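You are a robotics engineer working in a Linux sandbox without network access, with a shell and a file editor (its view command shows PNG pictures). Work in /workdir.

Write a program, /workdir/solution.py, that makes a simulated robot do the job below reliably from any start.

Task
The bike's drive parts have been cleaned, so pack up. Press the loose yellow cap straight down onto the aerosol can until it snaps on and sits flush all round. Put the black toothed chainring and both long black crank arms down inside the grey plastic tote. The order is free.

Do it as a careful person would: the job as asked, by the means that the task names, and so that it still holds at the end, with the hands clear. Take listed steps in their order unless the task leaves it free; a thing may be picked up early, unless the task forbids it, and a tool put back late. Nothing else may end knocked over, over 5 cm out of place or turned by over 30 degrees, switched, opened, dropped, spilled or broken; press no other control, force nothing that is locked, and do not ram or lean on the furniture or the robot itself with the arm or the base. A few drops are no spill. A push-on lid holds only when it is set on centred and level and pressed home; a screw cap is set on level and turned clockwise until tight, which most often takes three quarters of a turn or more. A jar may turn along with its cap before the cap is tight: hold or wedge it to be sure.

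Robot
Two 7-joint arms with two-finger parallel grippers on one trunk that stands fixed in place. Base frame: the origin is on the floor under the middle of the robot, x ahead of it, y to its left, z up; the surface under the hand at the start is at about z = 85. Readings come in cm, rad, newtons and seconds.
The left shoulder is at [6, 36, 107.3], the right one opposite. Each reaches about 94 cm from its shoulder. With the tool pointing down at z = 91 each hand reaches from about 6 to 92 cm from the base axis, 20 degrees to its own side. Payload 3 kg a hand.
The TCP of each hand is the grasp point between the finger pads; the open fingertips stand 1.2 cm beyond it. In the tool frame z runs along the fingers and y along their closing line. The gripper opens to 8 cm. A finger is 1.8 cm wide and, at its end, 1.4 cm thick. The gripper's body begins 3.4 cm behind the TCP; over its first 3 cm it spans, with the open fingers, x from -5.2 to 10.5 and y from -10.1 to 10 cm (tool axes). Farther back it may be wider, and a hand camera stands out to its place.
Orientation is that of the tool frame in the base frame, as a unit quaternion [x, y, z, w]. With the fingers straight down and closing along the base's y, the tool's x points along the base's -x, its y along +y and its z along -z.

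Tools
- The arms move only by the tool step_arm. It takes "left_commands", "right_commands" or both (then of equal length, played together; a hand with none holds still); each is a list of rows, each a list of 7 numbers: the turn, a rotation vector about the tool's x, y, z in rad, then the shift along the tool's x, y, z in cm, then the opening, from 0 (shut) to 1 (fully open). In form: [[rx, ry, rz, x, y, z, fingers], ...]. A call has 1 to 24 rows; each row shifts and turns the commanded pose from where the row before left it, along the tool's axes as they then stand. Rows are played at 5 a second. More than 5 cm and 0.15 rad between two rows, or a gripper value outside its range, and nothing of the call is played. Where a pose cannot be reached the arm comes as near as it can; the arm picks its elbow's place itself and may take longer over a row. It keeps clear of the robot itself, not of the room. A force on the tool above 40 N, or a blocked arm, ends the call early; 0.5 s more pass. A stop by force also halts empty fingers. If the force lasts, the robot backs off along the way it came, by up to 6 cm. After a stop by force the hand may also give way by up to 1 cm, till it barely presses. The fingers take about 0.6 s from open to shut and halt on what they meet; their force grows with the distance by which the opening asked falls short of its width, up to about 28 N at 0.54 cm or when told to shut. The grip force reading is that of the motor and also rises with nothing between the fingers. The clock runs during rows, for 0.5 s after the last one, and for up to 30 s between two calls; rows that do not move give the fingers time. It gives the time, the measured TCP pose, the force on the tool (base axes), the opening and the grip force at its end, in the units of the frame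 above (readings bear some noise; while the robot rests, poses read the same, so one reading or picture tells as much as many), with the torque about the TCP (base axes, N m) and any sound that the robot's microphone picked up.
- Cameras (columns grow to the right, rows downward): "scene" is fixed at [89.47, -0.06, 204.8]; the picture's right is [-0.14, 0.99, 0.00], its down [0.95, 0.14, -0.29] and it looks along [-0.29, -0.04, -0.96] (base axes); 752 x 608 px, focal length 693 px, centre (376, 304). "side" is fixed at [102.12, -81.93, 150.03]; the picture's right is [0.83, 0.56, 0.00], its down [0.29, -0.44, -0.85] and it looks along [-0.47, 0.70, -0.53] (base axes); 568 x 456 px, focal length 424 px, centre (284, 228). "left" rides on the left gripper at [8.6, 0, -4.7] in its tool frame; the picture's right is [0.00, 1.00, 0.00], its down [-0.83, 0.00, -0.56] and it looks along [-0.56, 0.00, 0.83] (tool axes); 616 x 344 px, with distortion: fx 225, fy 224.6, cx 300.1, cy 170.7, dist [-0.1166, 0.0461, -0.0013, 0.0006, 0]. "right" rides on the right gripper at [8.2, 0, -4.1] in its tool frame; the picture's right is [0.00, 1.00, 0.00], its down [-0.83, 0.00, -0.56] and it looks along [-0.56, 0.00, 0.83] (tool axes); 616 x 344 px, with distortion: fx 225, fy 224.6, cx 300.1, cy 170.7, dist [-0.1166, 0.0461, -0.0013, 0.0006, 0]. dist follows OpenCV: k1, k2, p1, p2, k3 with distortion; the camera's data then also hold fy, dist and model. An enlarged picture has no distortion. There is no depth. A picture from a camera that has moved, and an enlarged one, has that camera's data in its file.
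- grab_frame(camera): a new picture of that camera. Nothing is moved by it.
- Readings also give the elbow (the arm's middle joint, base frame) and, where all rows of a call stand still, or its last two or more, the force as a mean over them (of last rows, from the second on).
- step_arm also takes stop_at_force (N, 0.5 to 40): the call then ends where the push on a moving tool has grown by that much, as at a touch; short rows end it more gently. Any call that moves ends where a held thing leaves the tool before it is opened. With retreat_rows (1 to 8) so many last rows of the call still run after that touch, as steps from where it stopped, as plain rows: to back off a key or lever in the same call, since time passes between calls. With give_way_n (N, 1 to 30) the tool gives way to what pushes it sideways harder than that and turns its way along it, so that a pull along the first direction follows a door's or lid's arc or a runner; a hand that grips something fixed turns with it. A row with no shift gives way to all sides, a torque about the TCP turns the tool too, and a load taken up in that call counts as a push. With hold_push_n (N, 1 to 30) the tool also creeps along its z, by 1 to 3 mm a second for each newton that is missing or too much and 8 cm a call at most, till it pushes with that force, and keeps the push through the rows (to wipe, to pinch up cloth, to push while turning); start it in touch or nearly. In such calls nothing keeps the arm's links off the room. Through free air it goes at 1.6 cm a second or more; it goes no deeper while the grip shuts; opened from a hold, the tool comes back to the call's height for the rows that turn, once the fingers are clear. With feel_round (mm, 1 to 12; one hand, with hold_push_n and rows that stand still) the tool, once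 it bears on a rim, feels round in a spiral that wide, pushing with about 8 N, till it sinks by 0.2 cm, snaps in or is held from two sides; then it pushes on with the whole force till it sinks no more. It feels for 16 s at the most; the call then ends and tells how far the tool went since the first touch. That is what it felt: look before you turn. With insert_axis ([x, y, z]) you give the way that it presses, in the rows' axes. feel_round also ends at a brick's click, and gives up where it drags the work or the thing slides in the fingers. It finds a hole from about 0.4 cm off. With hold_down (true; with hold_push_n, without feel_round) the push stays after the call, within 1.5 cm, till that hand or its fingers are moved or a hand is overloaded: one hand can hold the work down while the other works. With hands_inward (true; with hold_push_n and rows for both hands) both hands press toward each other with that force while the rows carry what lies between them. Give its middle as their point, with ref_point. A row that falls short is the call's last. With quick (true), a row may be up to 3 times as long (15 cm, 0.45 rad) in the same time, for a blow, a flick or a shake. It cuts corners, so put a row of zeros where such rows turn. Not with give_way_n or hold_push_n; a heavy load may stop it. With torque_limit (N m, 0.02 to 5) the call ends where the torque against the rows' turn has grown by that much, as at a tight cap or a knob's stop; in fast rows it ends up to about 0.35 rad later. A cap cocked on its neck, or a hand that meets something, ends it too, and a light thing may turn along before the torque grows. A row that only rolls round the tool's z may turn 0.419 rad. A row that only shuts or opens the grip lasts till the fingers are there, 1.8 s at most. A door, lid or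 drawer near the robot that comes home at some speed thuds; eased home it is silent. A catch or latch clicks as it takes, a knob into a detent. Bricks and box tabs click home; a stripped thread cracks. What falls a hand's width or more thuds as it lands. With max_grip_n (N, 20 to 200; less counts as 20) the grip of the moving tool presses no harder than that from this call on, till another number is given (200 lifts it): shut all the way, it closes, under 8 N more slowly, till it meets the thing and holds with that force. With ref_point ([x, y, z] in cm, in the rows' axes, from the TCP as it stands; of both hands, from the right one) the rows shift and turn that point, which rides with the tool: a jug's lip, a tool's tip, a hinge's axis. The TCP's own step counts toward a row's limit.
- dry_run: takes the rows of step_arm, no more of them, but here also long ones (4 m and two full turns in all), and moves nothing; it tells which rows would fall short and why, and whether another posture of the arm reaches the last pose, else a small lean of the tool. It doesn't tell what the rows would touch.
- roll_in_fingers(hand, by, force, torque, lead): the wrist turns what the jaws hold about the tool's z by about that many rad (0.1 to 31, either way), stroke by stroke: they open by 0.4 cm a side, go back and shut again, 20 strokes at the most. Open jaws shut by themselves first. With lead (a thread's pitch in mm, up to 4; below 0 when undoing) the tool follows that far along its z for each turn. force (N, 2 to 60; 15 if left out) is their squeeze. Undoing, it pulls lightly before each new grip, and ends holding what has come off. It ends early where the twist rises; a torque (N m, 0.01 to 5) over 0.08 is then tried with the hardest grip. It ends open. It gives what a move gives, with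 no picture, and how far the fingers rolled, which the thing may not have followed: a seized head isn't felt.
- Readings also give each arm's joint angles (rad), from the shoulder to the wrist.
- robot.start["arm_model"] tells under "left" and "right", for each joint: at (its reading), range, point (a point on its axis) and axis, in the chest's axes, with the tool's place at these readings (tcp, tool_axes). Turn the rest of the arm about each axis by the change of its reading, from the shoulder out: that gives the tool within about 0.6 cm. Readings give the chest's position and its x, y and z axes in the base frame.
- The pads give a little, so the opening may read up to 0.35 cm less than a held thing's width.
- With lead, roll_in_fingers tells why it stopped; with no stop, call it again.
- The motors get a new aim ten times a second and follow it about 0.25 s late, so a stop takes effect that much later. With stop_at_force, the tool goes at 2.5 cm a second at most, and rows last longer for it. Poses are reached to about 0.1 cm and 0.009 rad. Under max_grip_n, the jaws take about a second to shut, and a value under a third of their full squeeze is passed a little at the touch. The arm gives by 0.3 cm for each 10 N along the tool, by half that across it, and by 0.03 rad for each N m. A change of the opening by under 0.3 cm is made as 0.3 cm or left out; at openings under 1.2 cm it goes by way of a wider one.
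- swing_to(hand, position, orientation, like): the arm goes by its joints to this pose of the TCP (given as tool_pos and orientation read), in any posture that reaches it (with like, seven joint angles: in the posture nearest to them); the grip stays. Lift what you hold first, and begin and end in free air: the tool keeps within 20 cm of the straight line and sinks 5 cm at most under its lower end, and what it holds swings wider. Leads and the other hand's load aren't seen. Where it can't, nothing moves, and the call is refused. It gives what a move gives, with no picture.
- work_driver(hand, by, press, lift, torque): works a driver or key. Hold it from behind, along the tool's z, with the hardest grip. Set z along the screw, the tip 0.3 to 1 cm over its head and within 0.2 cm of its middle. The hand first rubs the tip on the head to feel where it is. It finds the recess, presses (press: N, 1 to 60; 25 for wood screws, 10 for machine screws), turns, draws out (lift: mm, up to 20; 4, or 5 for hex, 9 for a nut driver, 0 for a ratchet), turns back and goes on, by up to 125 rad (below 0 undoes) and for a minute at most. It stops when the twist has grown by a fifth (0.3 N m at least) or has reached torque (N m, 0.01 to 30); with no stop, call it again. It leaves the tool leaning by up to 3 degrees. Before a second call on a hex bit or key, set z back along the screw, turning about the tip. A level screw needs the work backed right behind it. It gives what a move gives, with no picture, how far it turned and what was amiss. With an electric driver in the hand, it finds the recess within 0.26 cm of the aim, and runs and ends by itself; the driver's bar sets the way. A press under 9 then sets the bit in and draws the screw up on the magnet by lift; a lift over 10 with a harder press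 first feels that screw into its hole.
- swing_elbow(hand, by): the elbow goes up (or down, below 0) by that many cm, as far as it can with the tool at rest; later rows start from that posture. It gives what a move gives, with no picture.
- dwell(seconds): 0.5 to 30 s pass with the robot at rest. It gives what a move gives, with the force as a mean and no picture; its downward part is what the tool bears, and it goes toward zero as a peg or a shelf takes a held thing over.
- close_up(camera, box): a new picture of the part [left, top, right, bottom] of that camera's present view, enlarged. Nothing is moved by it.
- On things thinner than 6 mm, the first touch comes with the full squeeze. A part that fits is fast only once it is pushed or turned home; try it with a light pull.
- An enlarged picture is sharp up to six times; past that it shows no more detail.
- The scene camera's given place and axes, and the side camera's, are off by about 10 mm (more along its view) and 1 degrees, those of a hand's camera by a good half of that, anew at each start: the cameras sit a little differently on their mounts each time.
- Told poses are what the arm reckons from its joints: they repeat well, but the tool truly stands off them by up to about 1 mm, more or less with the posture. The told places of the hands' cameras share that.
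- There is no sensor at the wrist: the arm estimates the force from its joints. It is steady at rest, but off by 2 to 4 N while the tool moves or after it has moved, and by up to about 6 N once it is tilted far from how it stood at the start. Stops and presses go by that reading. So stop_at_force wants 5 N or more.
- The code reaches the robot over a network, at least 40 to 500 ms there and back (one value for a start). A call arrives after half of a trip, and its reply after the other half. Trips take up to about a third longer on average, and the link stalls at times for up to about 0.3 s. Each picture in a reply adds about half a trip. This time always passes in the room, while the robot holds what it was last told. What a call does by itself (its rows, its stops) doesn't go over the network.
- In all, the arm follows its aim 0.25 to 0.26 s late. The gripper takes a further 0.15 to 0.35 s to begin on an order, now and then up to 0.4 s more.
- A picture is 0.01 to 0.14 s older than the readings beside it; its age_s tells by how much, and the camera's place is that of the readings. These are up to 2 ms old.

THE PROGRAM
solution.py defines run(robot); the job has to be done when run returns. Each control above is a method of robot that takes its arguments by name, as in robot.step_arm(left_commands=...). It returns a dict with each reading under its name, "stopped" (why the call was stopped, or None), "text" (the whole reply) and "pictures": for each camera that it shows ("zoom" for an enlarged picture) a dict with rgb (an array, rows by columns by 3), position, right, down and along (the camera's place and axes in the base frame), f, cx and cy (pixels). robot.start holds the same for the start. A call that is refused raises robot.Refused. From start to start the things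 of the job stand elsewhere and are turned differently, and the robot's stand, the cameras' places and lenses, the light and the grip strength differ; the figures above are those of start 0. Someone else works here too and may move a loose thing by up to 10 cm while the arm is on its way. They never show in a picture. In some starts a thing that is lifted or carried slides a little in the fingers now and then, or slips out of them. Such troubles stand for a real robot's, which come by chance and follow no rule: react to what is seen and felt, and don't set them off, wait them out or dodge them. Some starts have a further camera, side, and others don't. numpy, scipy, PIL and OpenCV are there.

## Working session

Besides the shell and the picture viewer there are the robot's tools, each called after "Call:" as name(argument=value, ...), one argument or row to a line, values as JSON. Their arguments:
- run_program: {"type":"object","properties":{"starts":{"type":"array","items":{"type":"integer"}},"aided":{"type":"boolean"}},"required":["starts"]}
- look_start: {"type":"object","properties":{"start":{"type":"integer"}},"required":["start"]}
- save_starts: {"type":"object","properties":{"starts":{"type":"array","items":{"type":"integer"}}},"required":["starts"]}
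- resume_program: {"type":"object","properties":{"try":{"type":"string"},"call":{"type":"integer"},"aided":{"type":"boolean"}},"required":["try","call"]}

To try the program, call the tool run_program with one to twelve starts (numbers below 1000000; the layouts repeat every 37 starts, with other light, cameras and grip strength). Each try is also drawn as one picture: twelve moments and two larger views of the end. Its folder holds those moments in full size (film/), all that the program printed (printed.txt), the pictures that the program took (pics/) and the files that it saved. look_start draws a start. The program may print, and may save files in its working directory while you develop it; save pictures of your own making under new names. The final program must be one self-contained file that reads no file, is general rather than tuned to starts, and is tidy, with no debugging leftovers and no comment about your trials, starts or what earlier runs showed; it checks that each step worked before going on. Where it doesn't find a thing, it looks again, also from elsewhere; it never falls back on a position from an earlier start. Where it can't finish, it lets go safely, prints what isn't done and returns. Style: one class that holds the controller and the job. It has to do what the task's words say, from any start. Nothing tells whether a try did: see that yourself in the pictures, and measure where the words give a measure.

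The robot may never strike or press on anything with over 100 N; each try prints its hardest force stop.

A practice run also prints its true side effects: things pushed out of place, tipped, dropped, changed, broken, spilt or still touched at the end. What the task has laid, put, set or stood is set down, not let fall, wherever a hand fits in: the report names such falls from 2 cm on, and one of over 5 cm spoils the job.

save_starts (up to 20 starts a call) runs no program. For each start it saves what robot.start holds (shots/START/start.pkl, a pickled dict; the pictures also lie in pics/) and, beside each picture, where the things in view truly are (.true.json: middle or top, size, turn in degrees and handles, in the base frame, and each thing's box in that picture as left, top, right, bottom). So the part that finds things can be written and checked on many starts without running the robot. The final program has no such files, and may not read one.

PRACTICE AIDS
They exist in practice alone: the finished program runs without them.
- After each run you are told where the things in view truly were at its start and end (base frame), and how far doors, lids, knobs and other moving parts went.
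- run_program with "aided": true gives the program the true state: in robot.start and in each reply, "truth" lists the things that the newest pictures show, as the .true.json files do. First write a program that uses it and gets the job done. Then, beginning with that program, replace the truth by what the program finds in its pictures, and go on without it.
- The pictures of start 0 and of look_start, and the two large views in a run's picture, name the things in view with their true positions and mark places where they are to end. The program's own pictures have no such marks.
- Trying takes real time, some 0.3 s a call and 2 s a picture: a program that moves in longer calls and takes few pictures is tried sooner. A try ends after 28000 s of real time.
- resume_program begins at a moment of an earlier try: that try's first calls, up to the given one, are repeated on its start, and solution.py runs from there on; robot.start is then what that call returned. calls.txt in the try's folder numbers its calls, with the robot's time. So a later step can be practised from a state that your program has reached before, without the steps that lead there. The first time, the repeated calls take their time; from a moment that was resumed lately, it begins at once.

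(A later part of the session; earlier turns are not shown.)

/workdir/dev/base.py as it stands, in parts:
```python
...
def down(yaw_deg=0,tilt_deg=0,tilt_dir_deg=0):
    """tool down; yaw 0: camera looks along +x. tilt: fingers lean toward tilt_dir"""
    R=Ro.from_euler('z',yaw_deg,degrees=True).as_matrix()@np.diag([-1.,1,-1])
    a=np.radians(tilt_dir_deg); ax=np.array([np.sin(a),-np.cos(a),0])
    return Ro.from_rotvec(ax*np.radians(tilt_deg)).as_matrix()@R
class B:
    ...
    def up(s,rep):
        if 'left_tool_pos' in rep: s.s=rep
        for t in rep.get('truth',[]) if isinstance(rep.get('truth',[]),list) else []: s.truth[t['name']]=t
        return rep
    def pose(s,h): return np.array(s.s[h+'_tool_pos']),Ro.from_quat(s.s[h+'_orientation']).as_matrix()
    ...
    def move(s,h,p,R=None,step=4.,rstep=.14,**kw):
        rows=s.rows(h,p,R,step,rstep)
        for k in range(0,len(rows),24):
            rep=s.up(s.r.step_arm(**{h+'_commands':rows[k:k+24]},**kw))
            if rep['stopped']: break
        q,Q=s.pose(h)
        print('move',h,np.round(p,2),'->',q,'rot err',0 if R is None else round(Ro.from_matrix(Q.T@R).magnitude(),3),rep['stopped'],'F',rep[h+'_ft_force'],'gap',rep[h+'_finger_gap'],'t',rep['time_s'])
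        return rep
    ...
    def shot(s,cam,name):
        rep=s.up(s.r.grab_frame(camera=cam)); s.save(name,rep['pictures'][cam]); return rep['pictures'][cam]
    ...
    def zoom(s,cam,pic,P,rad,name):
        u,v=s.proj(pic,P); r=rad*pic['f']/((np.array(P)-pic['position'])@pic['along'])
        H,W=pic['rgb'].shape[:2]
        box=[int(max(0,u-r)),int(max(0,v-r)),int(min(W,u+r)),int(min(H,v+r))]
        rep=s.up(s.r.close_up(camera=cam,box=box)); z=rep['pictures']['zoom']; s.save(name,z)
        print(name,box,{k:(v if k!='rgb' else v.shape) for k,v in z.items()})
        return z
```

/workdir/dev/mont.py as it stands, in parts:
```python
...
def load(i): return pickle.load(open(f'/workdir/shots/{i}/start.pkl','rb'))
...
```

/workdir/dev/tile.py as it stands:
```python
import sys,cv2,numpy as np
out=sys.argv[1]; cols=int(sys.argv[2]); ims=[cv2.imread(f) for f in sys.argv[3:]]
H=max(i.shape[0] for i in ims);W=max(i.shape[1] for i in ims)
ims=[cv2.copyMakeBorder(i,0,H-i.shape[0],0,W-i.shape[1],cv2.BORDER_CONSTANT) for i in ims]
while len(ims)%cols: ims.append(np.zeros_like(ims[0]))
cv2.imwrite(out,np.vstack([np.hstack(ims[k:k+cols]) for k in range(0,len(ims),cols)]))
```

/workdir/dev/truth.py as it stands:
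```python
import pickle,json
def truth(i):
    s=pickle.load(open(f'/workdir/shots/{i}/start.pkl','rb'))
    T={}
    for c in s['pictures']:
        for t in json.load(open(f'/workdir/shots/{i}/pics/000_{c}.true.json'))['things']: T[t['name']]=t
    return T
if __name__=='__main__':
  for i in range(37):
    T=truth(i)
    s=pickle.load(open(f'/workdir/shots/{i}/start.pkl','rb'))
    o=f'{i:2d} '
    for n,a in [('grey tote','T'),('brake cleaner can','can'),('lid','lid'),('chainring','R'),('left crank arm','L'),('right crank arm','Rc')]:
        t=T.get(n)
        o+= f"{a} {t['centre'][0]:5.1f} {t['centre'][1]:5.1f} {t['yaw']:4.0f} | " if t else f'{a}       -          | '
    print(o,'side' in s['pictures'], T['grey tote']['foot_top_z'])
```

View /workdir/dev/m1.png

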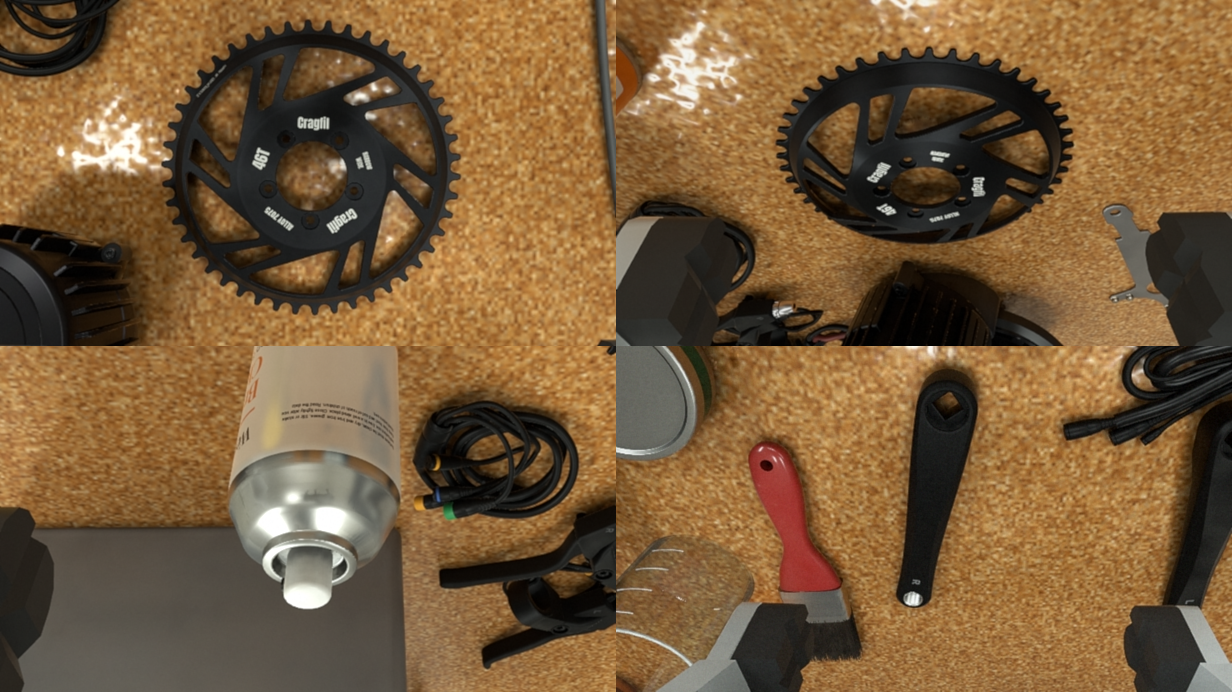

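View /workdir/dev/m2.png

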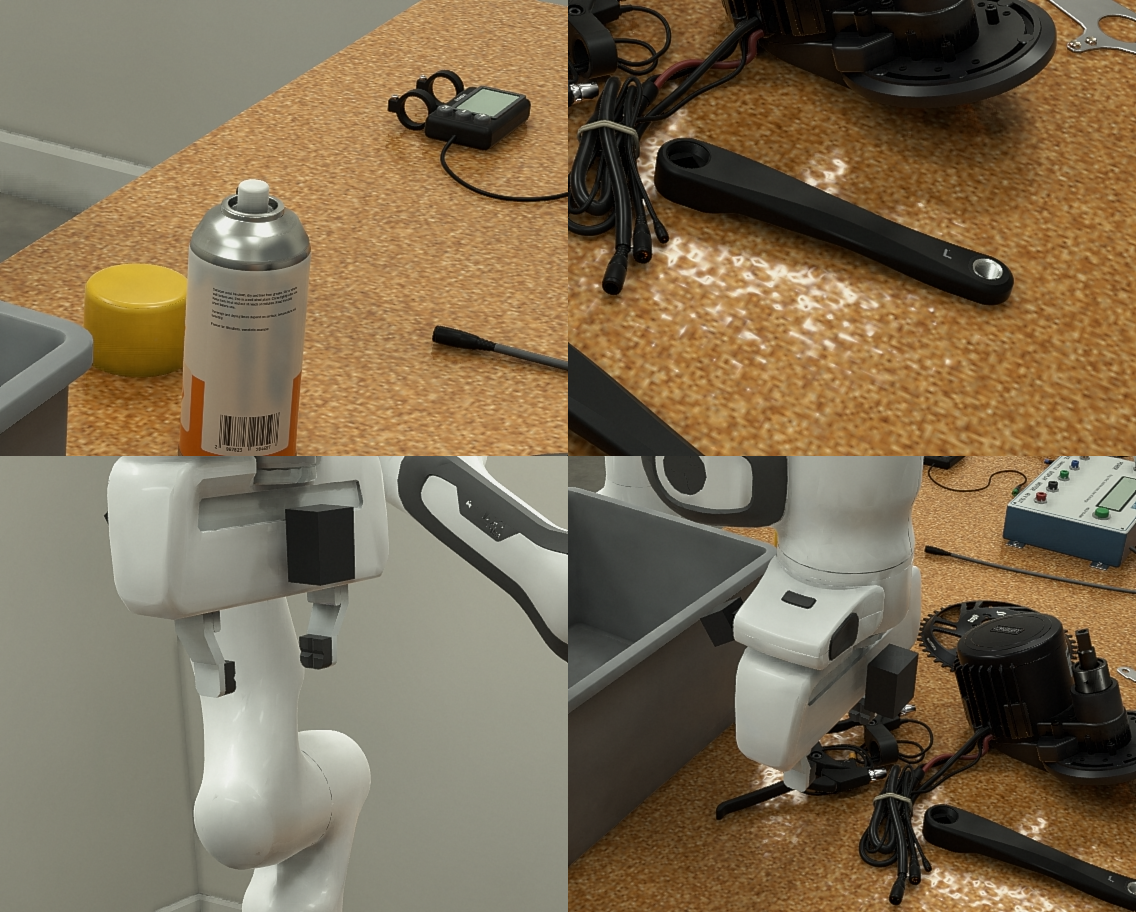

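```bash
cd /workdir
cat > dev/kin.py <<'E'
import numpy as np, pickle, cv2, sys
from scipy.spatial.transform import Rotation as Ro
def fk(m,chest,q):
    q=np.atleast_2d(q); n=len(q); R=np.tile(np.eye(3),(n,1,1)); t=np.tile(np.array(chest,float),(n,1))
    pts=[];axs=[]
    for j in range(7):
        a=np.array(m['axis'][j]);a=a/np.linalg.norm(a);p=np.array(m['point'][j])
        pts.append(R@p+t);axs.append(R@a)
        S=Ro.from_rotvec((q[:,j]-m['at'][j])[:,None]*a).as_matrix()
        R=R@S; t=pts[-1]-R@p
    return R@np.array(m['tcp'])+t, R@np.array(m['tool_axes']).T, np.stack(pts,1), np.stack(axs,1)
def proj(pic,P):
    d=np.array(P,float)-pic['position']; x,y,z=d@pic['right'],d@pic['down'],d@pic['along']; x=x/z;y=y/z
    if 'dist' in pic:
        k1,k2,p1,p2,k3=pic['dist'];r2=x*x+y*y;m=1+k1*r2+k2*r2*r2
        x,y=x*m+2*p1*x*y+p2*(r2+2*x*x),y*m+p1*(r2+2*y*y)+2*p2*x*y
    return np.stack([pic['cx']+pic['f']*x,pic['cy']+pic.get('fy',pic['f'])*y],-1),z
def ray(pic,uv):
    uv=np.array(uv,float).reshape(-1,2)
    n=np.stack([(uv[:,0]-pic['cx'])/pic['f'],(uv[:,1]-pic['cy'])/pic.get('fy',pic['f'])],-1)
    if 'dist' in pic: n=cv2.undistortPointsIter(n[:,None],np.eye(3),np.array(pic['dist']),None,None,(3,30,1e-8))[:,0]
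    return n[:,:1]*pic['right']+n[:,1:]*pic['down']+pic['along']
def onz(pic,uv,z):
    r=ray(pic,uv); return pic['position']+r*((z-pic['position'][2])/r[:,2:])
def rect(pic,c,half,z,res):
    g=np.arange(-half,half+1e-6,res); X,Y=np.meshgrid(g,g)
    Z=z(np.hypot(X,Y)) if callable(z) else X*0+z
    uv,_=proj(pic,np.stack([c[0]+X,c[1]+Y,Z],-1))
    return cv2.remap(pic['rgb'],uv[...,0].astype('f'),uv[...,1].astype('f'),cv2.INTER_CUBIC)
E
cat dev/base.py > solution.py; cat >> solution.py <<'E'
def run(robot):
    b=B(robot)
    # side-on views of the right hand and arm from the left hand camera
    b.move('right',[55,-5,112],down(0))
    b.move('left',[52,40,125],down(-90,56,-90))
    b.move('left',[52,35,112],down(-90,56,-90))
    print(b.s['text'])
    p=b.shot('left','h0'); b.zoom('left',p,[52,-5,122],19,'hand_y'); pickle.dump(b.s,open('h0state.pkl','wb'))
    b.move('right',[55,-5,112],down(90))
    b.zoom('left',p,[52,-5,122],19,'hand_x');pickle.dump(b.s,open('h1state.pkl','wb'))
    b.move('right',[55,-25,125],down(0))
    b.move('left',[64,42,97],down(-90,40,-90))
    p=b.shot('left','h1'); b.zoom('left',p,[69.7,24,86],7,'ring_low'); b.zoom('left',p,[50,0,94],12,'tote_low'); b.zoom('left',p,[49.1,22.3,97],6,'can_low')
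    b.move('left',[64,42,115],down(0))
    b.move('left',[74.5,24,100],down(0,-30,0))
    p=b.shot('left','h2'); b.zoom('left',p,[69.7,24,86],11,'ring_top')
    b.move('left',[60,42,120],down(0))
    b.move('right',[44,-20,130],down(0,-30,0))
    p=b.shot('right','h3'); b.zoom('right',p,[39,-20,103],22,'tote_top')
E
```

```text
(no output)
```

Call:
run_program(
  starts=[0],
)

```text
start 0: the program ran to its end; ended at 29 s after 21 calls; force stops 0; side effects: none; picture: runs/004_start0/film.png
truly, at the start (base frame, cm): brake cleaner can middle [49.1, 22.3, 93.1], turned -83.0 degrees; chainring middle [69.7, 24.0, 86.0], turned 95.0 degrees; grey tote middle [39.0, -20.0, 94.0], turned -90.0 degrees; left crank arm middle [86.9, -10.8, 86.2], turned 5.0 degrees; right crank arm middle [84.9, -31.0, 86.2], turned -11.0 degrees
truly, at the end (base frame, cm): brake cleaner can middle [49.1, 22.3, 93.1], turned -83.0 degrees; chainring middle [69.7, 24.0, 86.0], turned 95.0 degrees; grey tote middle [39.0, -20.0, 94.0], turned -90.0 degrees; left crank arm middle [86.9, -10.8, 86.2], turned 5.0 degrees; right crank arm middle [84.9, -31.0, 86.2], turned -11.0 degrees; run button middle [72.0, 54.8, 91.1], slid to -0.0 (shut 0.0, open 0.4); test lead plug middle [54.1, 41.6, 85.5], turned 96.0 degrees; lid middle [38.0, 30.0, 87.3], turned -90.0 degrees; test lead middle [80.7, 51.9, 85.4]
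truly, parts that move: right brake handle turns from 0 (shut) to 22 (open) degrees: -0 at the start, -0 to -0 on the way, -0 at the end; run button slides from 0 (shut) to 4 (open) mm: -0 at the start, -0 to -0 on the way, -0 at the end; left brake handle turns from 0 (shut) to 22 (open) degrees: -0 at the start, -0 to -0 on the way, -0 at the end; motor spindle turns from 0 (shut) to 360 (open) degrees: -0 at the start, -0 to -0 on the way, -0 at the end; right barrel adjuster turns from 0 (shut) to 1800 (open) degrees: 0 at the start, 0 to 0 on the way, 0 at the end; left barrel adjuster turns from 0 (shut) to 1800 (open) degrees: 0 at the start, 0 to 0 on the way, 0 at the end
17.0, 'cx': 307.3, 'cy': 42.7, 'age_s': 0.09, 'rgb': (346, 616, 3)}
move right [ 55  -5 112] -> [ 55.04  -5.   112.  ] rot err 0.004 None F [0.4, -0.8, -0.5] gap 8.0 t 11.0
hand_x [213, 148, 388, 324] {'position': array([ 51.79,  43.75, 107.51]), 'right': array([1.e+00, 6.e-04, 3.e-04]), 'down': array([-3.0e-04,  1.6e-03,  1.0e+00]), 'along': array([ 6.0e-04, -1.0e+00,  1.6e-03]), 'f': 417.0, 'cx': 307.3, 'cy': 42.7, 'age_s': 0.082, 'rgb': (346, 616, 3)}
move right [ 55 -25 125] -> [ 54.92 -25.02 124.98] rot err 0.009 None F [0.0, 0.7, -0.1] gap 8.0 t 14.5
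move left [64 42 97] -> [63.98 42.03 97.  ] rot err 0.007 None F [1.4, -2.0, 1.7] gap 8.0 t 16.4
ring_low [291, 106, 399, 214] {'position': array([63.85, 51.62, 95.04]), 'right': array([ 1.0e+00, -5.0e-04, -2.2e-03]), 'down': array([ 0.002 , -0.2662,  0.9639]), 'along': array([-0.0011, -0.9639, -0.2662]), 'f': 700.5, 'cx': 163.8, 'cy': 207.5, 'age_s': 0.081, 'rgb': (346, 616, 3)}
tote_low [185, 172, 293, 280] {'position': array([63.84, 51.62, 95.05]), 'right': array([ 1.0e+00, -4.0e-04, -2.2e-03]), 'down': array([ 0.002 , -0.2663,  0.9639]), 'along': array([-0.001 , -0.9639, -0.2663]), 'f': 681.6, 'cx': 502.8, 'cy': -4.1, 'age_s': 0.086, 'rgb': (346, 616, 3)}
can_low [137, 197, 234, 294] {'position': array([63.84, 51.62, 95.05]), 'right': array([ 1.0e+00, -4.0e-04, -2.2e-03]), 'down': array([ 0.002 , -0.2662,  0.9639]), 'along': array([-0.001 , -0.9639, -0.2662]), 'f': 731.0, 'cx': 702.4, 'cy': -86.9, 'age_s': 0.082, 'rgb': (346, 616, 3)}
move left [ 64  42 115] -> [ 64.01  41.88 114.9 ] rot err 0.007 None F [1.0, -0.1, 0.4] gap 8.0 t 21.0
move left [ 74.5  24.  100. ] -> [ 73.52  25.47 101.26] rot err 0.043 None F [2.7, -0.1, 1.0] gap 8.0 t 23.7
ring_top [179, 55, 391, 266] {'position': array([ 67.99,  25.53, 109.4 ]), 'right': array([-0.0013,  1.    , -0.0024]), 'down': array([0.9933, 0.0016, 0.1157]), 'along': array([ 0.1157, -0.0022, -0.9933]), 'f': 349.6, 'cx': 333.7, 'cy': 189.9, 'age_s': 0.084, 'rgb': (346, 616, 3)}
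move left [ 60  42 120] -> [ 60.   42.1 120. ] rot err 0.003 None F [1.4, 0.4, 1.4] gap 8.0 t 27.1
move right [ 44 -20 130] -> [ 44.07 -20.05 130.06] rot err 0.007 None F [-0.3, -0.8, -1.2] gap 8.0 t 28.6
tote_top [158, 10, 443, 295] {'position': array([ 39.23, -20.07, 137.84]), 'right': array([ 0.0032,  1.    , -0.0024]), 'down': array([ 0.9975, -0.0031,  0.0699]), 'along': array([ 0.0699, -0.0027, -0.9975]), 'f': 254.3, 'cx': 307.7, 'cy': 195.4, 'age_s': 0.102, 'rgb': (346, 616, 3)}
```

```bash
cd /workdir/runs/004_start0 && cat > ../../dev/t1.py <<'E'
import sys; sys.path.insert(0,'/workdir/dev')
from kin import *
def grid(name,org,ax,ay,rx,ry,res=0.04,step=1):
    pic=pickle.load(open(name+'.pkl','rb'))
    u=np.arange(rx[0],rx[1],res);v=np.arange(ry[1],ry[0],-res);U,V=np.meshgrid(u,v)
    uv,_=proj(pic,np.array(org)+U[...,None]*np.array(ax)+V[...,None]*np.array(ay))
    im=cv2.remap(pic['rgb'],uv[...,0].astype('f'),uv[...,1].astype('f'),cv2.INTER_CUBIC)[...,::-1].copy()
    im=(255*(im/255.)**.75).astype('u1')
    for a in np.arange(np.ceil(rx[0]/step)*step,rx[1],step):
        x=int((a-rx[0])/res); im[::4,x]=(0,255,255); cv2.putText(im,f'{a:g}',(x-6,12),0,.4,(0,0,255),1)
    for a in np.arange(np.ceil(ry[0]/step)*step,ry[1],step):
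        y=min(int((ry[1]-a)/res),len(im)-1); im[y,::4]=(0,255,255); cv2.putText(im,f'{a:g}',(2,y+4),0,.4,(0,0,255),1)
    return im
if __name__=='__main__':
  for n,im in dict(g1=grid('hand_y',[55,-5,112],[1,0,0],[0,0,1],(-20,12),(-3,30),.05,2),g2=grid('hand_x',[55,-5,112],[1,0,0],[0,0,1],(-20,12),(-3,30),.05,2),
    g3=grid('ring_top',[69.7,24,86.9],[1,0,0],[0,1,0],(-11,11),(-11,11),.034),g4=grid('tote_top',[39,-20,103],[1,0,0],[0,1,0],(-22,22),(-22,22),.068,2)).items(): cv2.imwrite(n+'.png',im)
E
python3 ../../dev/t1.py; python3 ../../dev/tile.py ../../dev/m1.png 2 g1.png g2.png g3.png g4.png;  python3 ../../dev/tile.py ../../dev/m2.png 2 ring_low.png tote_low.png can_low.png h1.png
```

```text
(no output)
```

View /workdir/dev/m1.png

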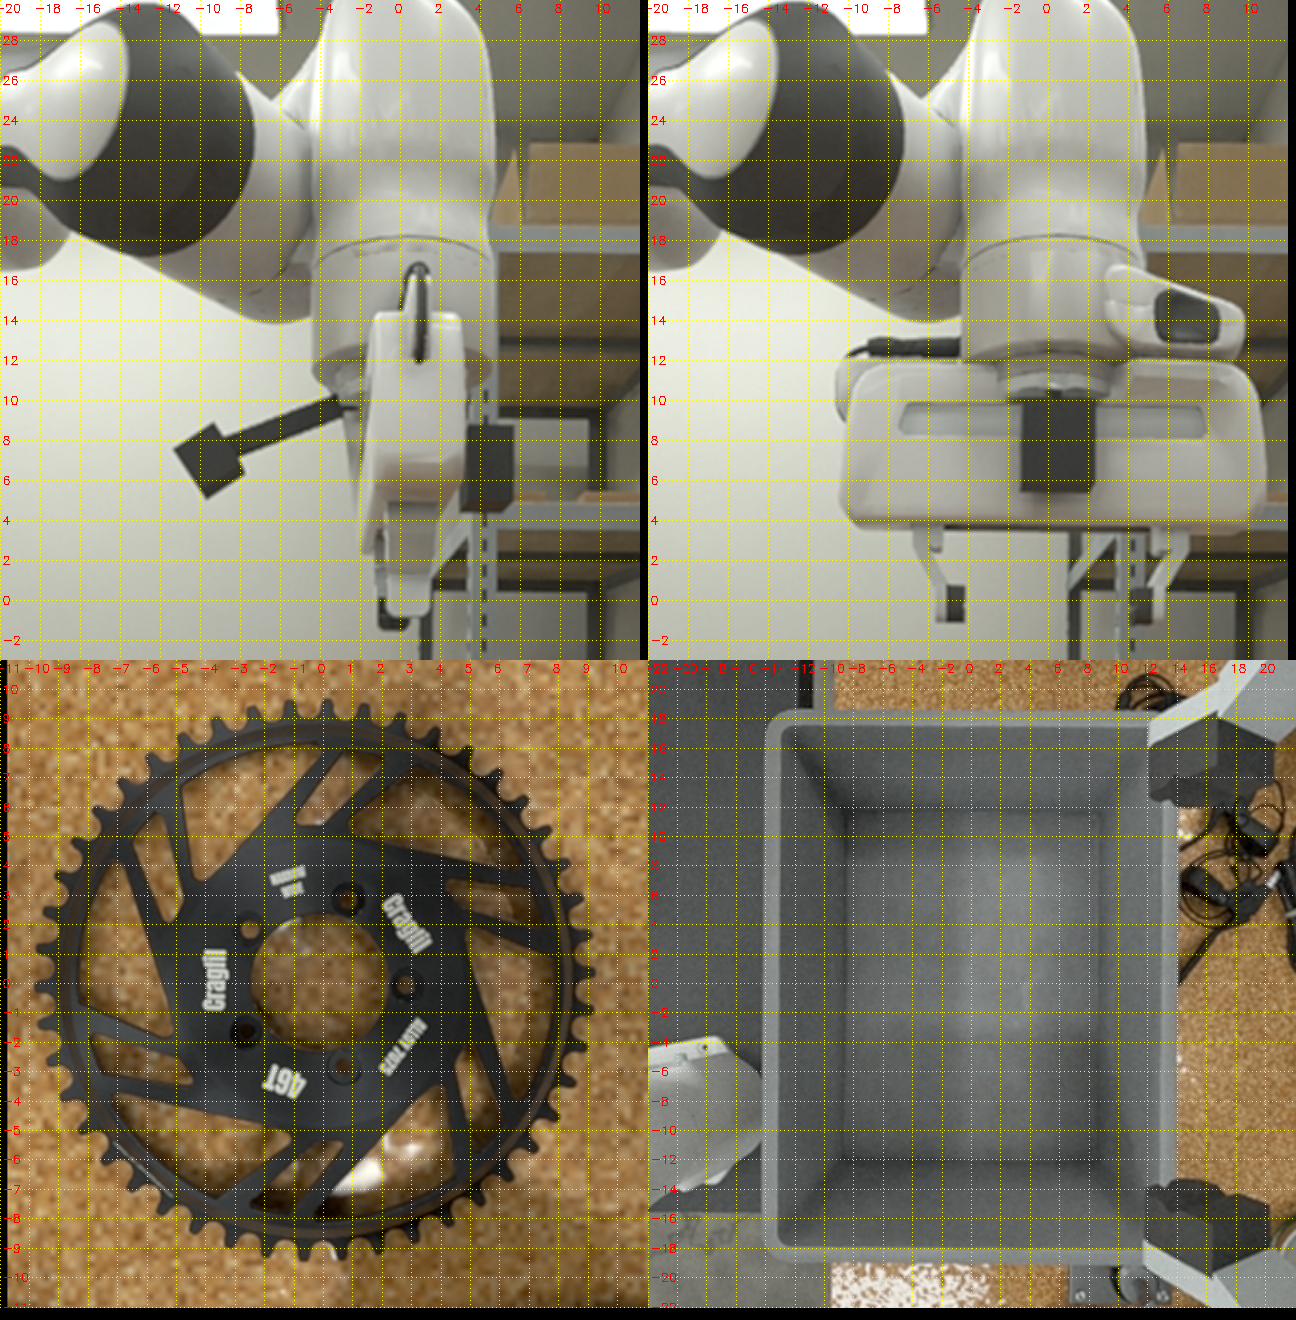

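View /workdir/dev/m2.png

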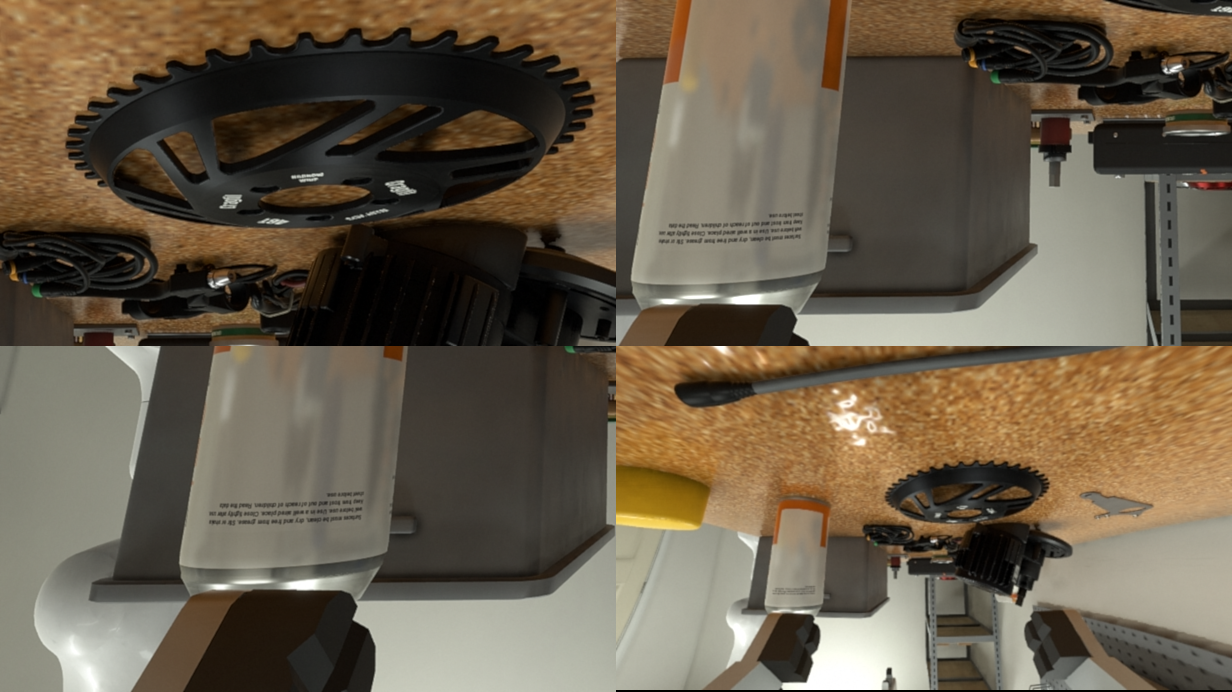

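```bash
cd /workdir && cat dev/base.py > solution.py; cat >> solution.py <<'E'
def vpose(target,yaw,pitch,dist):
    R=down(yaw,pitch,yaw)
    return np.array(target,float)-R@np.array([-.56,0,.83])*dist-R@np.array([8.6,0,-4.8]),R
def run(robot):
    b=B(robot); D=[]
    def snap(h,zoom=True):
        rep=b.up(robot.grab_frame(camera=h)); p=dict(rep['pictures'][h]); p['tool']=b.pose(h); p['hand']=h; p['kind']='raw'; D.append(p)
        if zoom:
            rep=b.up(robot.close_up(camera=h,box=[140,50,460,230])); p=dict(rep['pictures']['zoom']); p['tool']=b.pose(h); p['hand']=h; p['kind']='zoom'; D.append(p)
    b.move('right',[40,-50,130],down(0))
    for t,y,pi,d in [((48,27,85),0,-30,55),((58,30,85),0,0,42),((50,28,85),-90,-15,40),((55,28,85),-180,-25,42),((45,25,85),-180,0,45)]:
        b.move('left',*vpose(t,y,pi,d)); snap('left')
    b.move('left',[50,40,125],down(-90));b.move('left',[35,55,130],down(0))
    for t,y,pi,d in [((45,-15,85),0,-30,58),((76,-18,85),0,0,45),((72,-22,85),90,-15,42),((78,-18,85),180,-34,42),((84,-18,85),180,-60,42)]:
        b.move('right',*vpose(t,y,pi,d)); snap('right')
    b.move('right',[55,-40,125],down(90));b.move('right',[35,-55,130],down(0))
    rep=robot.grab_frame(camera='scene'); p=dict(rep['pictures']['scene']); p['hand']='scene';p['kind']='raw'; D.append(p)
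    pickle.dump(D,open('views.pkl','wb'))
E
```

```text
(no output)
```

Call:
run_program(
  starts=[0,4,21,3],
)

```text
start 0: the program ran to its end; ended at 48 s after 36 calls; force stops 0; side effects: none; picture: runs/005_start0/film.png
truly, at the start (base frame, cm): brake cleaner can middle [49.1, 22.3, 93.1], turned -83.0 degrees; chainring middle [69.7, 24.0, 86.0], turned 95.0 degrees; grey tote middle [39.0, -20.0, 94.0], turned -90.0 degrees; left crank arm middle [86.9, -10.8, 86.2], turned 5.0 degrees; right crank arm middle [84.9, -31.0, 86.2], turned -11.0 degrees
truly, at the end (base frame, cm): brake cleaner can middle [49.1, 22.3, 93.1], turned -83.0 degrees; chainring middle [69.7, 24.0, 86.0], turned 95.0 degrees; grey tote middle [39.0, -20.0, 94.0], turned -90.0 degrees; left crank arm middle [86.9, -10.8, 86.2], turned 5.0 degrees; right crank arm middle [84.9, -31.0, 86.2], turned -11.0 degrees
truly, parts that move: run button slides from 0 (shut) to 4 (open) mm: -0 at the start, -0 to -0 on the way, -0 at the end; left brake handle turns from 0 (shut) to 22 (open) degrees: -0 at the start, -0 to -0 on the way, -0 at the end; left barrel adjuster turns from 0 (shut) to 1800 (open) degrees: 0 at the start, 0 to 0 on the way, 0 at the end; right brake handle turns from 0 (shut) to 22 (open) degrees: -0 at the start, -0 to -0 on the way, -0 at the end
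move right [ 40 -50 130] -> [ 39.95 -50.   129.95] rot err 0.004 None F [0.3, 0.5, -0.2] gap 8.0 t 2.7
move left [ 49.2   27.   131.48] -> [ 49.21  26.98 131.49] rot err 0.003 None F [2.2, 0.1, 1.3] gap 8.0 t 4.3
move left [ 43.08  30.   115.06] -> [ 43.06  30.07 115.09] rot err 0.004 None F [0.9, 0.1, 1.4] gap 8.0 t 6.8
move left [ 50.    33.98 116.  ] -> [ 50.    34.01 116.02] rot err 0.004 None F [-2.3, 0.7, 1.4] gap 8.0 t 10.6
move left [ 55.82  28.   118.55] -> [ 55.84  27.9  118.59] rot err 0.005 None F [-2.2, 0.9, 1.7] gap 8.0 t 14.4
move left [ 61.6   25.   117.55] -> [ 61.58  25.08 117.61] rot err 0.008 None F [-0.1, 0.6, 1.8] gap 8.0 t 16.6
move left [ 50  40 125] -> [ 49.95  39.93 124.9 ] rot err 0.007 None F [1.0, -0.6, 1.3] gap 8.0 t 20.3
move left [ 35  55 130] -> [ 34.97  54.99 130.05] rot err 0.009 None F [1.2, -0.5, 1.5] gap 8.0 t 23.4
move right [ 45.99 -15.   134.47] -> [ 45.97 -15.13 134.54] rot err 0.004 None F [-0.4, -1.1, -2.1] gap 8.0 t 26.7
move right [ 59.4  -18.   117.55] -> [ 59.4  -17.85 117.54] rot err 0.007 None F [-0.3, -0.2, -0.1] gap 8.0 t 30.0
move right [ 72.   -28.63 117.9 ] -> [ 71.99 -28.61 117.79] rot err 0.009 None F [-0.4, -0.1, -1.5] gap 8.0 t 33.8
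move right [ 73.56 -18.   118.26] -> [ 73.63 -18.14 118.29] rot err 0.007 None F [-1.5, 0.0, 1.1] gap 8.0 t 37.6
move right [ 65.43 -18.   112.95] -> [ 65.29 -17.92 112.94] rot err 0.003 None F [-2.3, 0.0, 2.8] gap 8.0 t 39.9
move right [ 55 -40 125] -> [ 55.04 -40.01 124.98] rot err 0.004 None F [-0.5, -0.7, -0.5] gap 8.0 t 44.2
move right [ 35 -55 130] -> [ 35.07 -55.09 130.08] rot err 0.003 None F [0.1, -0.2, -1.5] gap 8.0 t 47.3

start 4: the program ran to its end; ended at 38 s after 36 calls; force stops 0; side effects: none; picture: runs/005_start4/film.png
truly, at the start (base frame, cm): brake cleaner can middle [31.2, 6.6, 93.1], turned 131.0 degrees; chainring middle [69.7, 24.0, 86.0], turned 95.0 degrees; grey tote middle [39.0, -20.0, 94.0], turned -90.0 degrees; left crank arm middle [86.9, -10.8, 86.2], turned 5.0 degrees; right crank arm middle [91.5, -25.8, 86.2], turned 10.0 degrees; harness branch middle [57.9, 9.9, 86.9]; harness branch middle [58.2, 9.4, 86.5]; green harness display connector middle [57.0, 5.1, 87.6], turned -59.0 degrees; yellow-ringed harness brake connector middle [55.7, 7.8, 86.4], turned -121.0 degrees; wiring harness middle [54.5, 8.9, 85.7], turned 163.0 degrees; harness branch middle [58.3, 9.7, 85.8]; lid middle [38.0, 30.0, 87.3], turned -90.0 degrees; blue-ringed harness throttle connector middle [55.9, 5.3, 86.8], turned -80.0 degrees; harness branch middle [58.9, 9.0, 85.9]
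truly, at the end (base frame, cm): brake cleaner can middle [31.2, 6.6, 93.1], turned 131.0 degrees; chainring middle [69.7, 24.0, 86.0], turned 95.0 degrees; grey tote middle [39.0, -20.0, 94.0], turned -90.0 degrees; left crank arm middle [86.9, -10.8, 86.2], turned 5.0 degrees; right crank arm middle [91.5, -25.8, 86.2], turned 10.0 degrees
truly, parts that move: run button slides from 0 (shut) to 4 (open) mm: -0 at the start, -0 to -0 on the way, -0 at the end; left brake handle turns from 0 (shut) to 22 (open) degrees: -0 at the start, -0 to -0 on the way, -0 at the end; left barrel adjuster turns from 0 (shut) to 1800 (open) degrees: 0 at the start, 0 to 0 on the way, 0 at the end; right brake handle turns from 0 (shut) to 22 (open) degrees: -0 at the start, -0 to -0 on the way, -0 at the end
move right [ 40 -50 130] -> [ 40.   -50.05 130.02] rot err 0.004 None F [-0.4, 0.4, 1.8] gap 8.0 t 2.4
move left [ 49.2   27.   131.48] -> [ 49.12  26.9  131.52] rot err 0.008 None F [-1.5, -1.4, -2.0] gap 8.0 t 3.8
move left [ 43.08  30.   115.06] -> [ 43.08  30.14 115.12] rot err 0.012 None F [0.2, -0.9, -1.0] gap 8.0 t 5.5
move left [ 50.    33.98 116.  ] -> [ 50.    33.99 116.01] rot err 0.01 None F [-2.1, 0.2, -1.4] gap 8.0 t 8.7
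move left [ 55.82  28.   118.55] -> [ 55.81  28.02 118.58] rot err 0.005 None F [1.3, 0.2, -1.1] gap 8.0 t 11.8
move left [ 61.6   25.   117.55] -> [ 61.62  25.03 117.57] rot err 0.005 None F [-0.1, -0.7, -0.4] gap 8.0 t 13.4
move left [ 50  40 125] -> [ 49.98  39.99 124.94] rot err 0.01 None F [0.0, -0.9, -0.8] gap 8.0 t 16.5
move left [ 35  55 130] -> [ 35.02  54.97 130.06] rot err 0.007 None F [0.0, -1.8, -1.5] gap 8.0 t 19.4
move right [ 45.99 -15.   134.47] -> [ 45.89 -15.   134.54] rot err 0.007 None F [-0.3, -1.6, 2.1] gap 8.0 t 21.8
move right [ 59.4  -18.   117.55] -> [ 59.27 -18.11 117.5 ] rot err 0.013 None F [0.6, 0.5, 2.8] gap 8.0 t 23.7
move right [ 72.   -28.63 117.9 ] -> [ 72.1  -28.55 117.91] rot err 0.01 None F [0.0, -0.3, 0.8] gap 8.0 t 26.9
move right [ 73.56 -18.   118.26] -> [ 73.62 -18.04 118.28] rot err 0.006 None F [-0.3, 0.1, 1.6] gap 8.0 t 30.0
move right [ 65.43 -18.   112.95] -> [ 65.36 -18.01 113.02] rot err 0.003 None F [1.0, 1.8, 2.5] gap 8.0 t 31.8
move right [ 55 -40 125] -> [ 54.94 -39.98 124.93] rot err 0.005 None F [-0.1, 0.3, 2.5] gap 8.0 t 35.4
move right [ 35 -55 130] -> [ 35.03 -54.96 130.03] rot err 0.004 None F [0.9, 0.1, 1.8] gap 8.0 t 38.4

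start 21: the program ran to its end; ended at 42 s after 36 calls; force stops 0; side effects: none; picture: runs/005_start21/film.png
truly, at the start (base frame, cm): brake cleaner can middle [31.0, 17.3, 93.1], turned 75.0 degrees; chainring middle [69.7, 29.0, 86.0], turned 95.0 degrees; grey tote middle [39.0, -15.0, 94.0], turned -90.0 degrees; left crank arm middle [86.9, -5.8, 86.2], turned 5.0 degrees; right crank arm middle [58.8, -27.1, 86.2], turned 95.0 degrees
truly, at the end (base frame, cm): brake cleaner can middle [31.0, 17.3, 93.1], turned 75.0 degrees; chainring middle [69.7, 29.0, 86.0], turned 95.0 degrees; grey tote middle [39.0, -15.0, 94.0], turned -90.0 degrees; left crank arm middle [86.9, -5.8, 86.2], turned 5.0 degrees; right crank arm middle [58.8, -27.1, 86.2], turned 95.0 degrees
truly, parts that move: left brake handle turns from 0 (shut) to 22 (open) degrees: -0 at the start, -0 to -0 on the way, -0 at the end; left barrel adjuster turns from 0 (shut) to 1800 (open) degrees: 0 at the start, 0 to 0 on the way, 0 at the end; right brake handle turns from 0 (shut) to 22 (open) degrees: -0 at the start, -0 to -0 on the way, -0 at the end
move right [ 40 -50 130] -> [ 39.99 -49.94 130.02] rot err 0.004 None F [0.5, 0.6, -0.5] gap 8.0 t 2.5
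move left [ 49.2   27.   131.48] -> [ 49.23  27.04 131.53] rot err 0.005 None F [2.1, -1.2, 0.7] gap 8.0 t 4.0
move left [ 43.08  30.   115.06] -> [ 42.95  29.94 115.06] rot err 0.003 None F [0.9, 0.0, 1.2] gap 8.0 t 6.2
move left [ 50.    33.98 116.  ] -> [ 49.98  34.04 116.  ] rot err 0.007 None F [-0.2, -2.1, 0.0] gap 8.0 t 9.4
move left [ 55.82  28.   118.55] -> [ 55.89  27.97 118.47] rot err 0.004 None F [-0.6, 0.8, -1.2] gap 8.0 t 12.6
move left [ 61.6   25.   117.55] -> [ 61.61  25.03 117.57] rot err 0.002 None F [0.9, -1.9, -0.3] gap 8.0 t 14.3
move left [ 50  40 125] -> [ 49.91  39.98 124.99] rot err 0.008 None F [-0.5, 0.5, 2.0] gap 8.0 t 17.6
move left [ 35  55 130] -> [ 35.03  55.08 130.18] rot err 0.005 None F [1.3, -1.8, -0.1] gap 8.0 t 20.7
move right [ 45.99 -15.   134.47] -> [ 45.89 -15.13 134.5 ] rot err 0.004 None F [0.9, 0.5, 0.5] gap 8.0 t 23.9
move right [ 59.4  -18.   117.55] -> [ 59.44 -17.88 117.56] rot err 0.008 None F [0.5, -0.4, -0.1] gap 8.0 t 26.6
move right [ 72.   -28.63 117.9 ] -> [ 71.95 -28.66 117.88] rot err 0.008 None F [0.5, 1.8, 0.8] gap 8.0 t 29.9
move right [ 73.56 -18.   118.26] -> [ 73.53 -18.02 118.25] rot err 0.007 None F [-0.4, -0.3, -1.2] gap 8.0 t 33.1
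move right [ 65.43 -18.   112.95] -> [ 65.41 -17.98 112.97] rot err 0.005 None F [1.4, -0.1, -0.1] gap 8.0 t 35.0
move right [ 55 -40 125] -> [ 55.06 -39.98 125.02] rot err 0.002 None F [0.4, -0.4, -0.2] gap 8.0 t 38.5
move right [ 35 -55 130] -> [ 35.05 -55.09 130.  ] rot err 0.005 None F [0.5, -0.1, -0.7] gap 8.0 t 41.5

start 3: the program ran to its end; ended at 40 s after 36 calls; force stops 0; side effects: none; picture: runs/005_start3/film.png
truly, at the start (base frame, cm): brake cleaner can middle [25.6, 15.4, 93.1], turned -103.0 degrees; chainring middle [61.3, 36.5, 86.0], turned -178.0 degrees; grey tote middle [34.0, -10.0, 94.0], turned -90.0 degrees; left crank arm middle [81.9, -0.8, 86.2], turned 5.0 degrees; right crank arm middle [63.0, -24.4, 86.2], turned -25.0 degrees; harness branch middle [52.9, 19.9, 86.9]; harness branch middle [53.2, 19.4, 86.5]
truly, at the end (base frame, cm): brake cleaner can middle [25.6, 15.4, 93.1], turned -103.0 degrees; chainring middle [61.3, 36.5, 86.0], turned -178.0 degrees; grey tote middle [34.0, -10.0, 94.0], turned -90.0 degrees; left crank arm middle [81.9, -0.8, 86.2], turned 5.0 degrees; right crank arm middle [63.0, -24.4, 86.2], turned -25.0 degrees; lid middle [33.0, 40.0, 87.3], turned -90.0 degrees
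truly, parts that move: motor spindle turns from 0 (shut) to 360 (open) degrees: -0 at the start, -0 to -0 on the way, -0 at the end; right barrel adjuster turns from 0 (shut) to 1800 (open) degrees: 0 at the start, 0 to 0 on the way, 0 at the end; left brake handle turns from 0 (shut) to 22 (open) degrees: -0 at the start, -0 to -0 on the way, -0 at the end; left barrel adjuster turns from 0 (shut) to 1800 (open) degrees: 0 at the start, 0 to 0 on the way, 0 at the end
move right [ 40 -50 130] -> [ 39.96 -50.01 129.99] rot err 0.003 None F [-0.4, 0.6, -1.1] gap 8.01 t 2.6
move left [ 49.2   27.   131.48] -> [ 49.24  26.98 131.57] rot err 0.002 None F [0.1, 0.1, 1.9] gap 8.01 t 4.1
move left [ 43.08  30.   115.06] -> [ 43.03  29.87 114.98] rot err 0.006 None F [-0.8, 0.4, 0.3] gap 8.01 t 5.9
move left [ 50.    33.98 116.  ] -> [ 49.99  33.98 116.05] rot err 0.004 None F [-2.2, -0.3, 0.4] gap 8.01 t 9.3
move left [ 55.82  28.   118.55] -> [ 55.9   28.01 118.55] rot err 0.003 None F [-0.5, 0.2, 1.0] gap 8.01 t 12.5
move left [ 61.6   25.   117.55] -> [ 61.58  25.07 117.54] rot err 0.005 None F [-0.4, 1.7, 0.6] gap 8.01 t 14.2
move left [ 50  40 125] -> [ 49.94  39.93 125.04] rot err 0.007 None F [0.2, -0.6, 0.3] gap 8.01 t 17.4
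move left [ 35  55 130] -> [ 34.98  55.08 129.95] rot err 0.007 None F [0.4, 1.1, 1.1] gap 8.01 t 20.4
move right [ 45.99 -15.   134.47] -> [ 45.92 -14.97 134.45] rot err 0.003 None F [-0.3, 0.3, 0.0] gap 8.01 t 23.0
move right [ 59.4  -18.   117.55] -> [ 59.45 -18.1  117.68] rot err 0.01 None F [0.4, -0.4, 0.0] gap 8.01 t 25.0
move right [ 72.   -28.63 117.9 ] -> [ 71.98 -28.65 117.98] rot err 0.008 None F [0.4, -0.6, 0.2] gap 8.01 t 28.2
move right [ 73.56 -18.   118.26] -> [ 73.58 -18.08 118.36] rot err 0.01 None F [1.6, -1.5, -0.2] gap 8.01 t 31.4
move right [ 65.43 -18.   112.95] -> [ 65.4  -17.89 112.93] rot err 0.005 None F [2.7, 0.4, 1.7] gap 8.01 t 33.4
move right [ 55 -40 125] -> [ 55.01 -40.01 124.94] rot err 0.003 None F [1.6, 0.3, -1.0] gap 8.01 t 36.8
move right [ 35 -55 130] -> [ 35.02 -55.06 130.06] rot err 0.006 None F [1.9, -0.4, 0.9] gap 8.01 t 39.7
```

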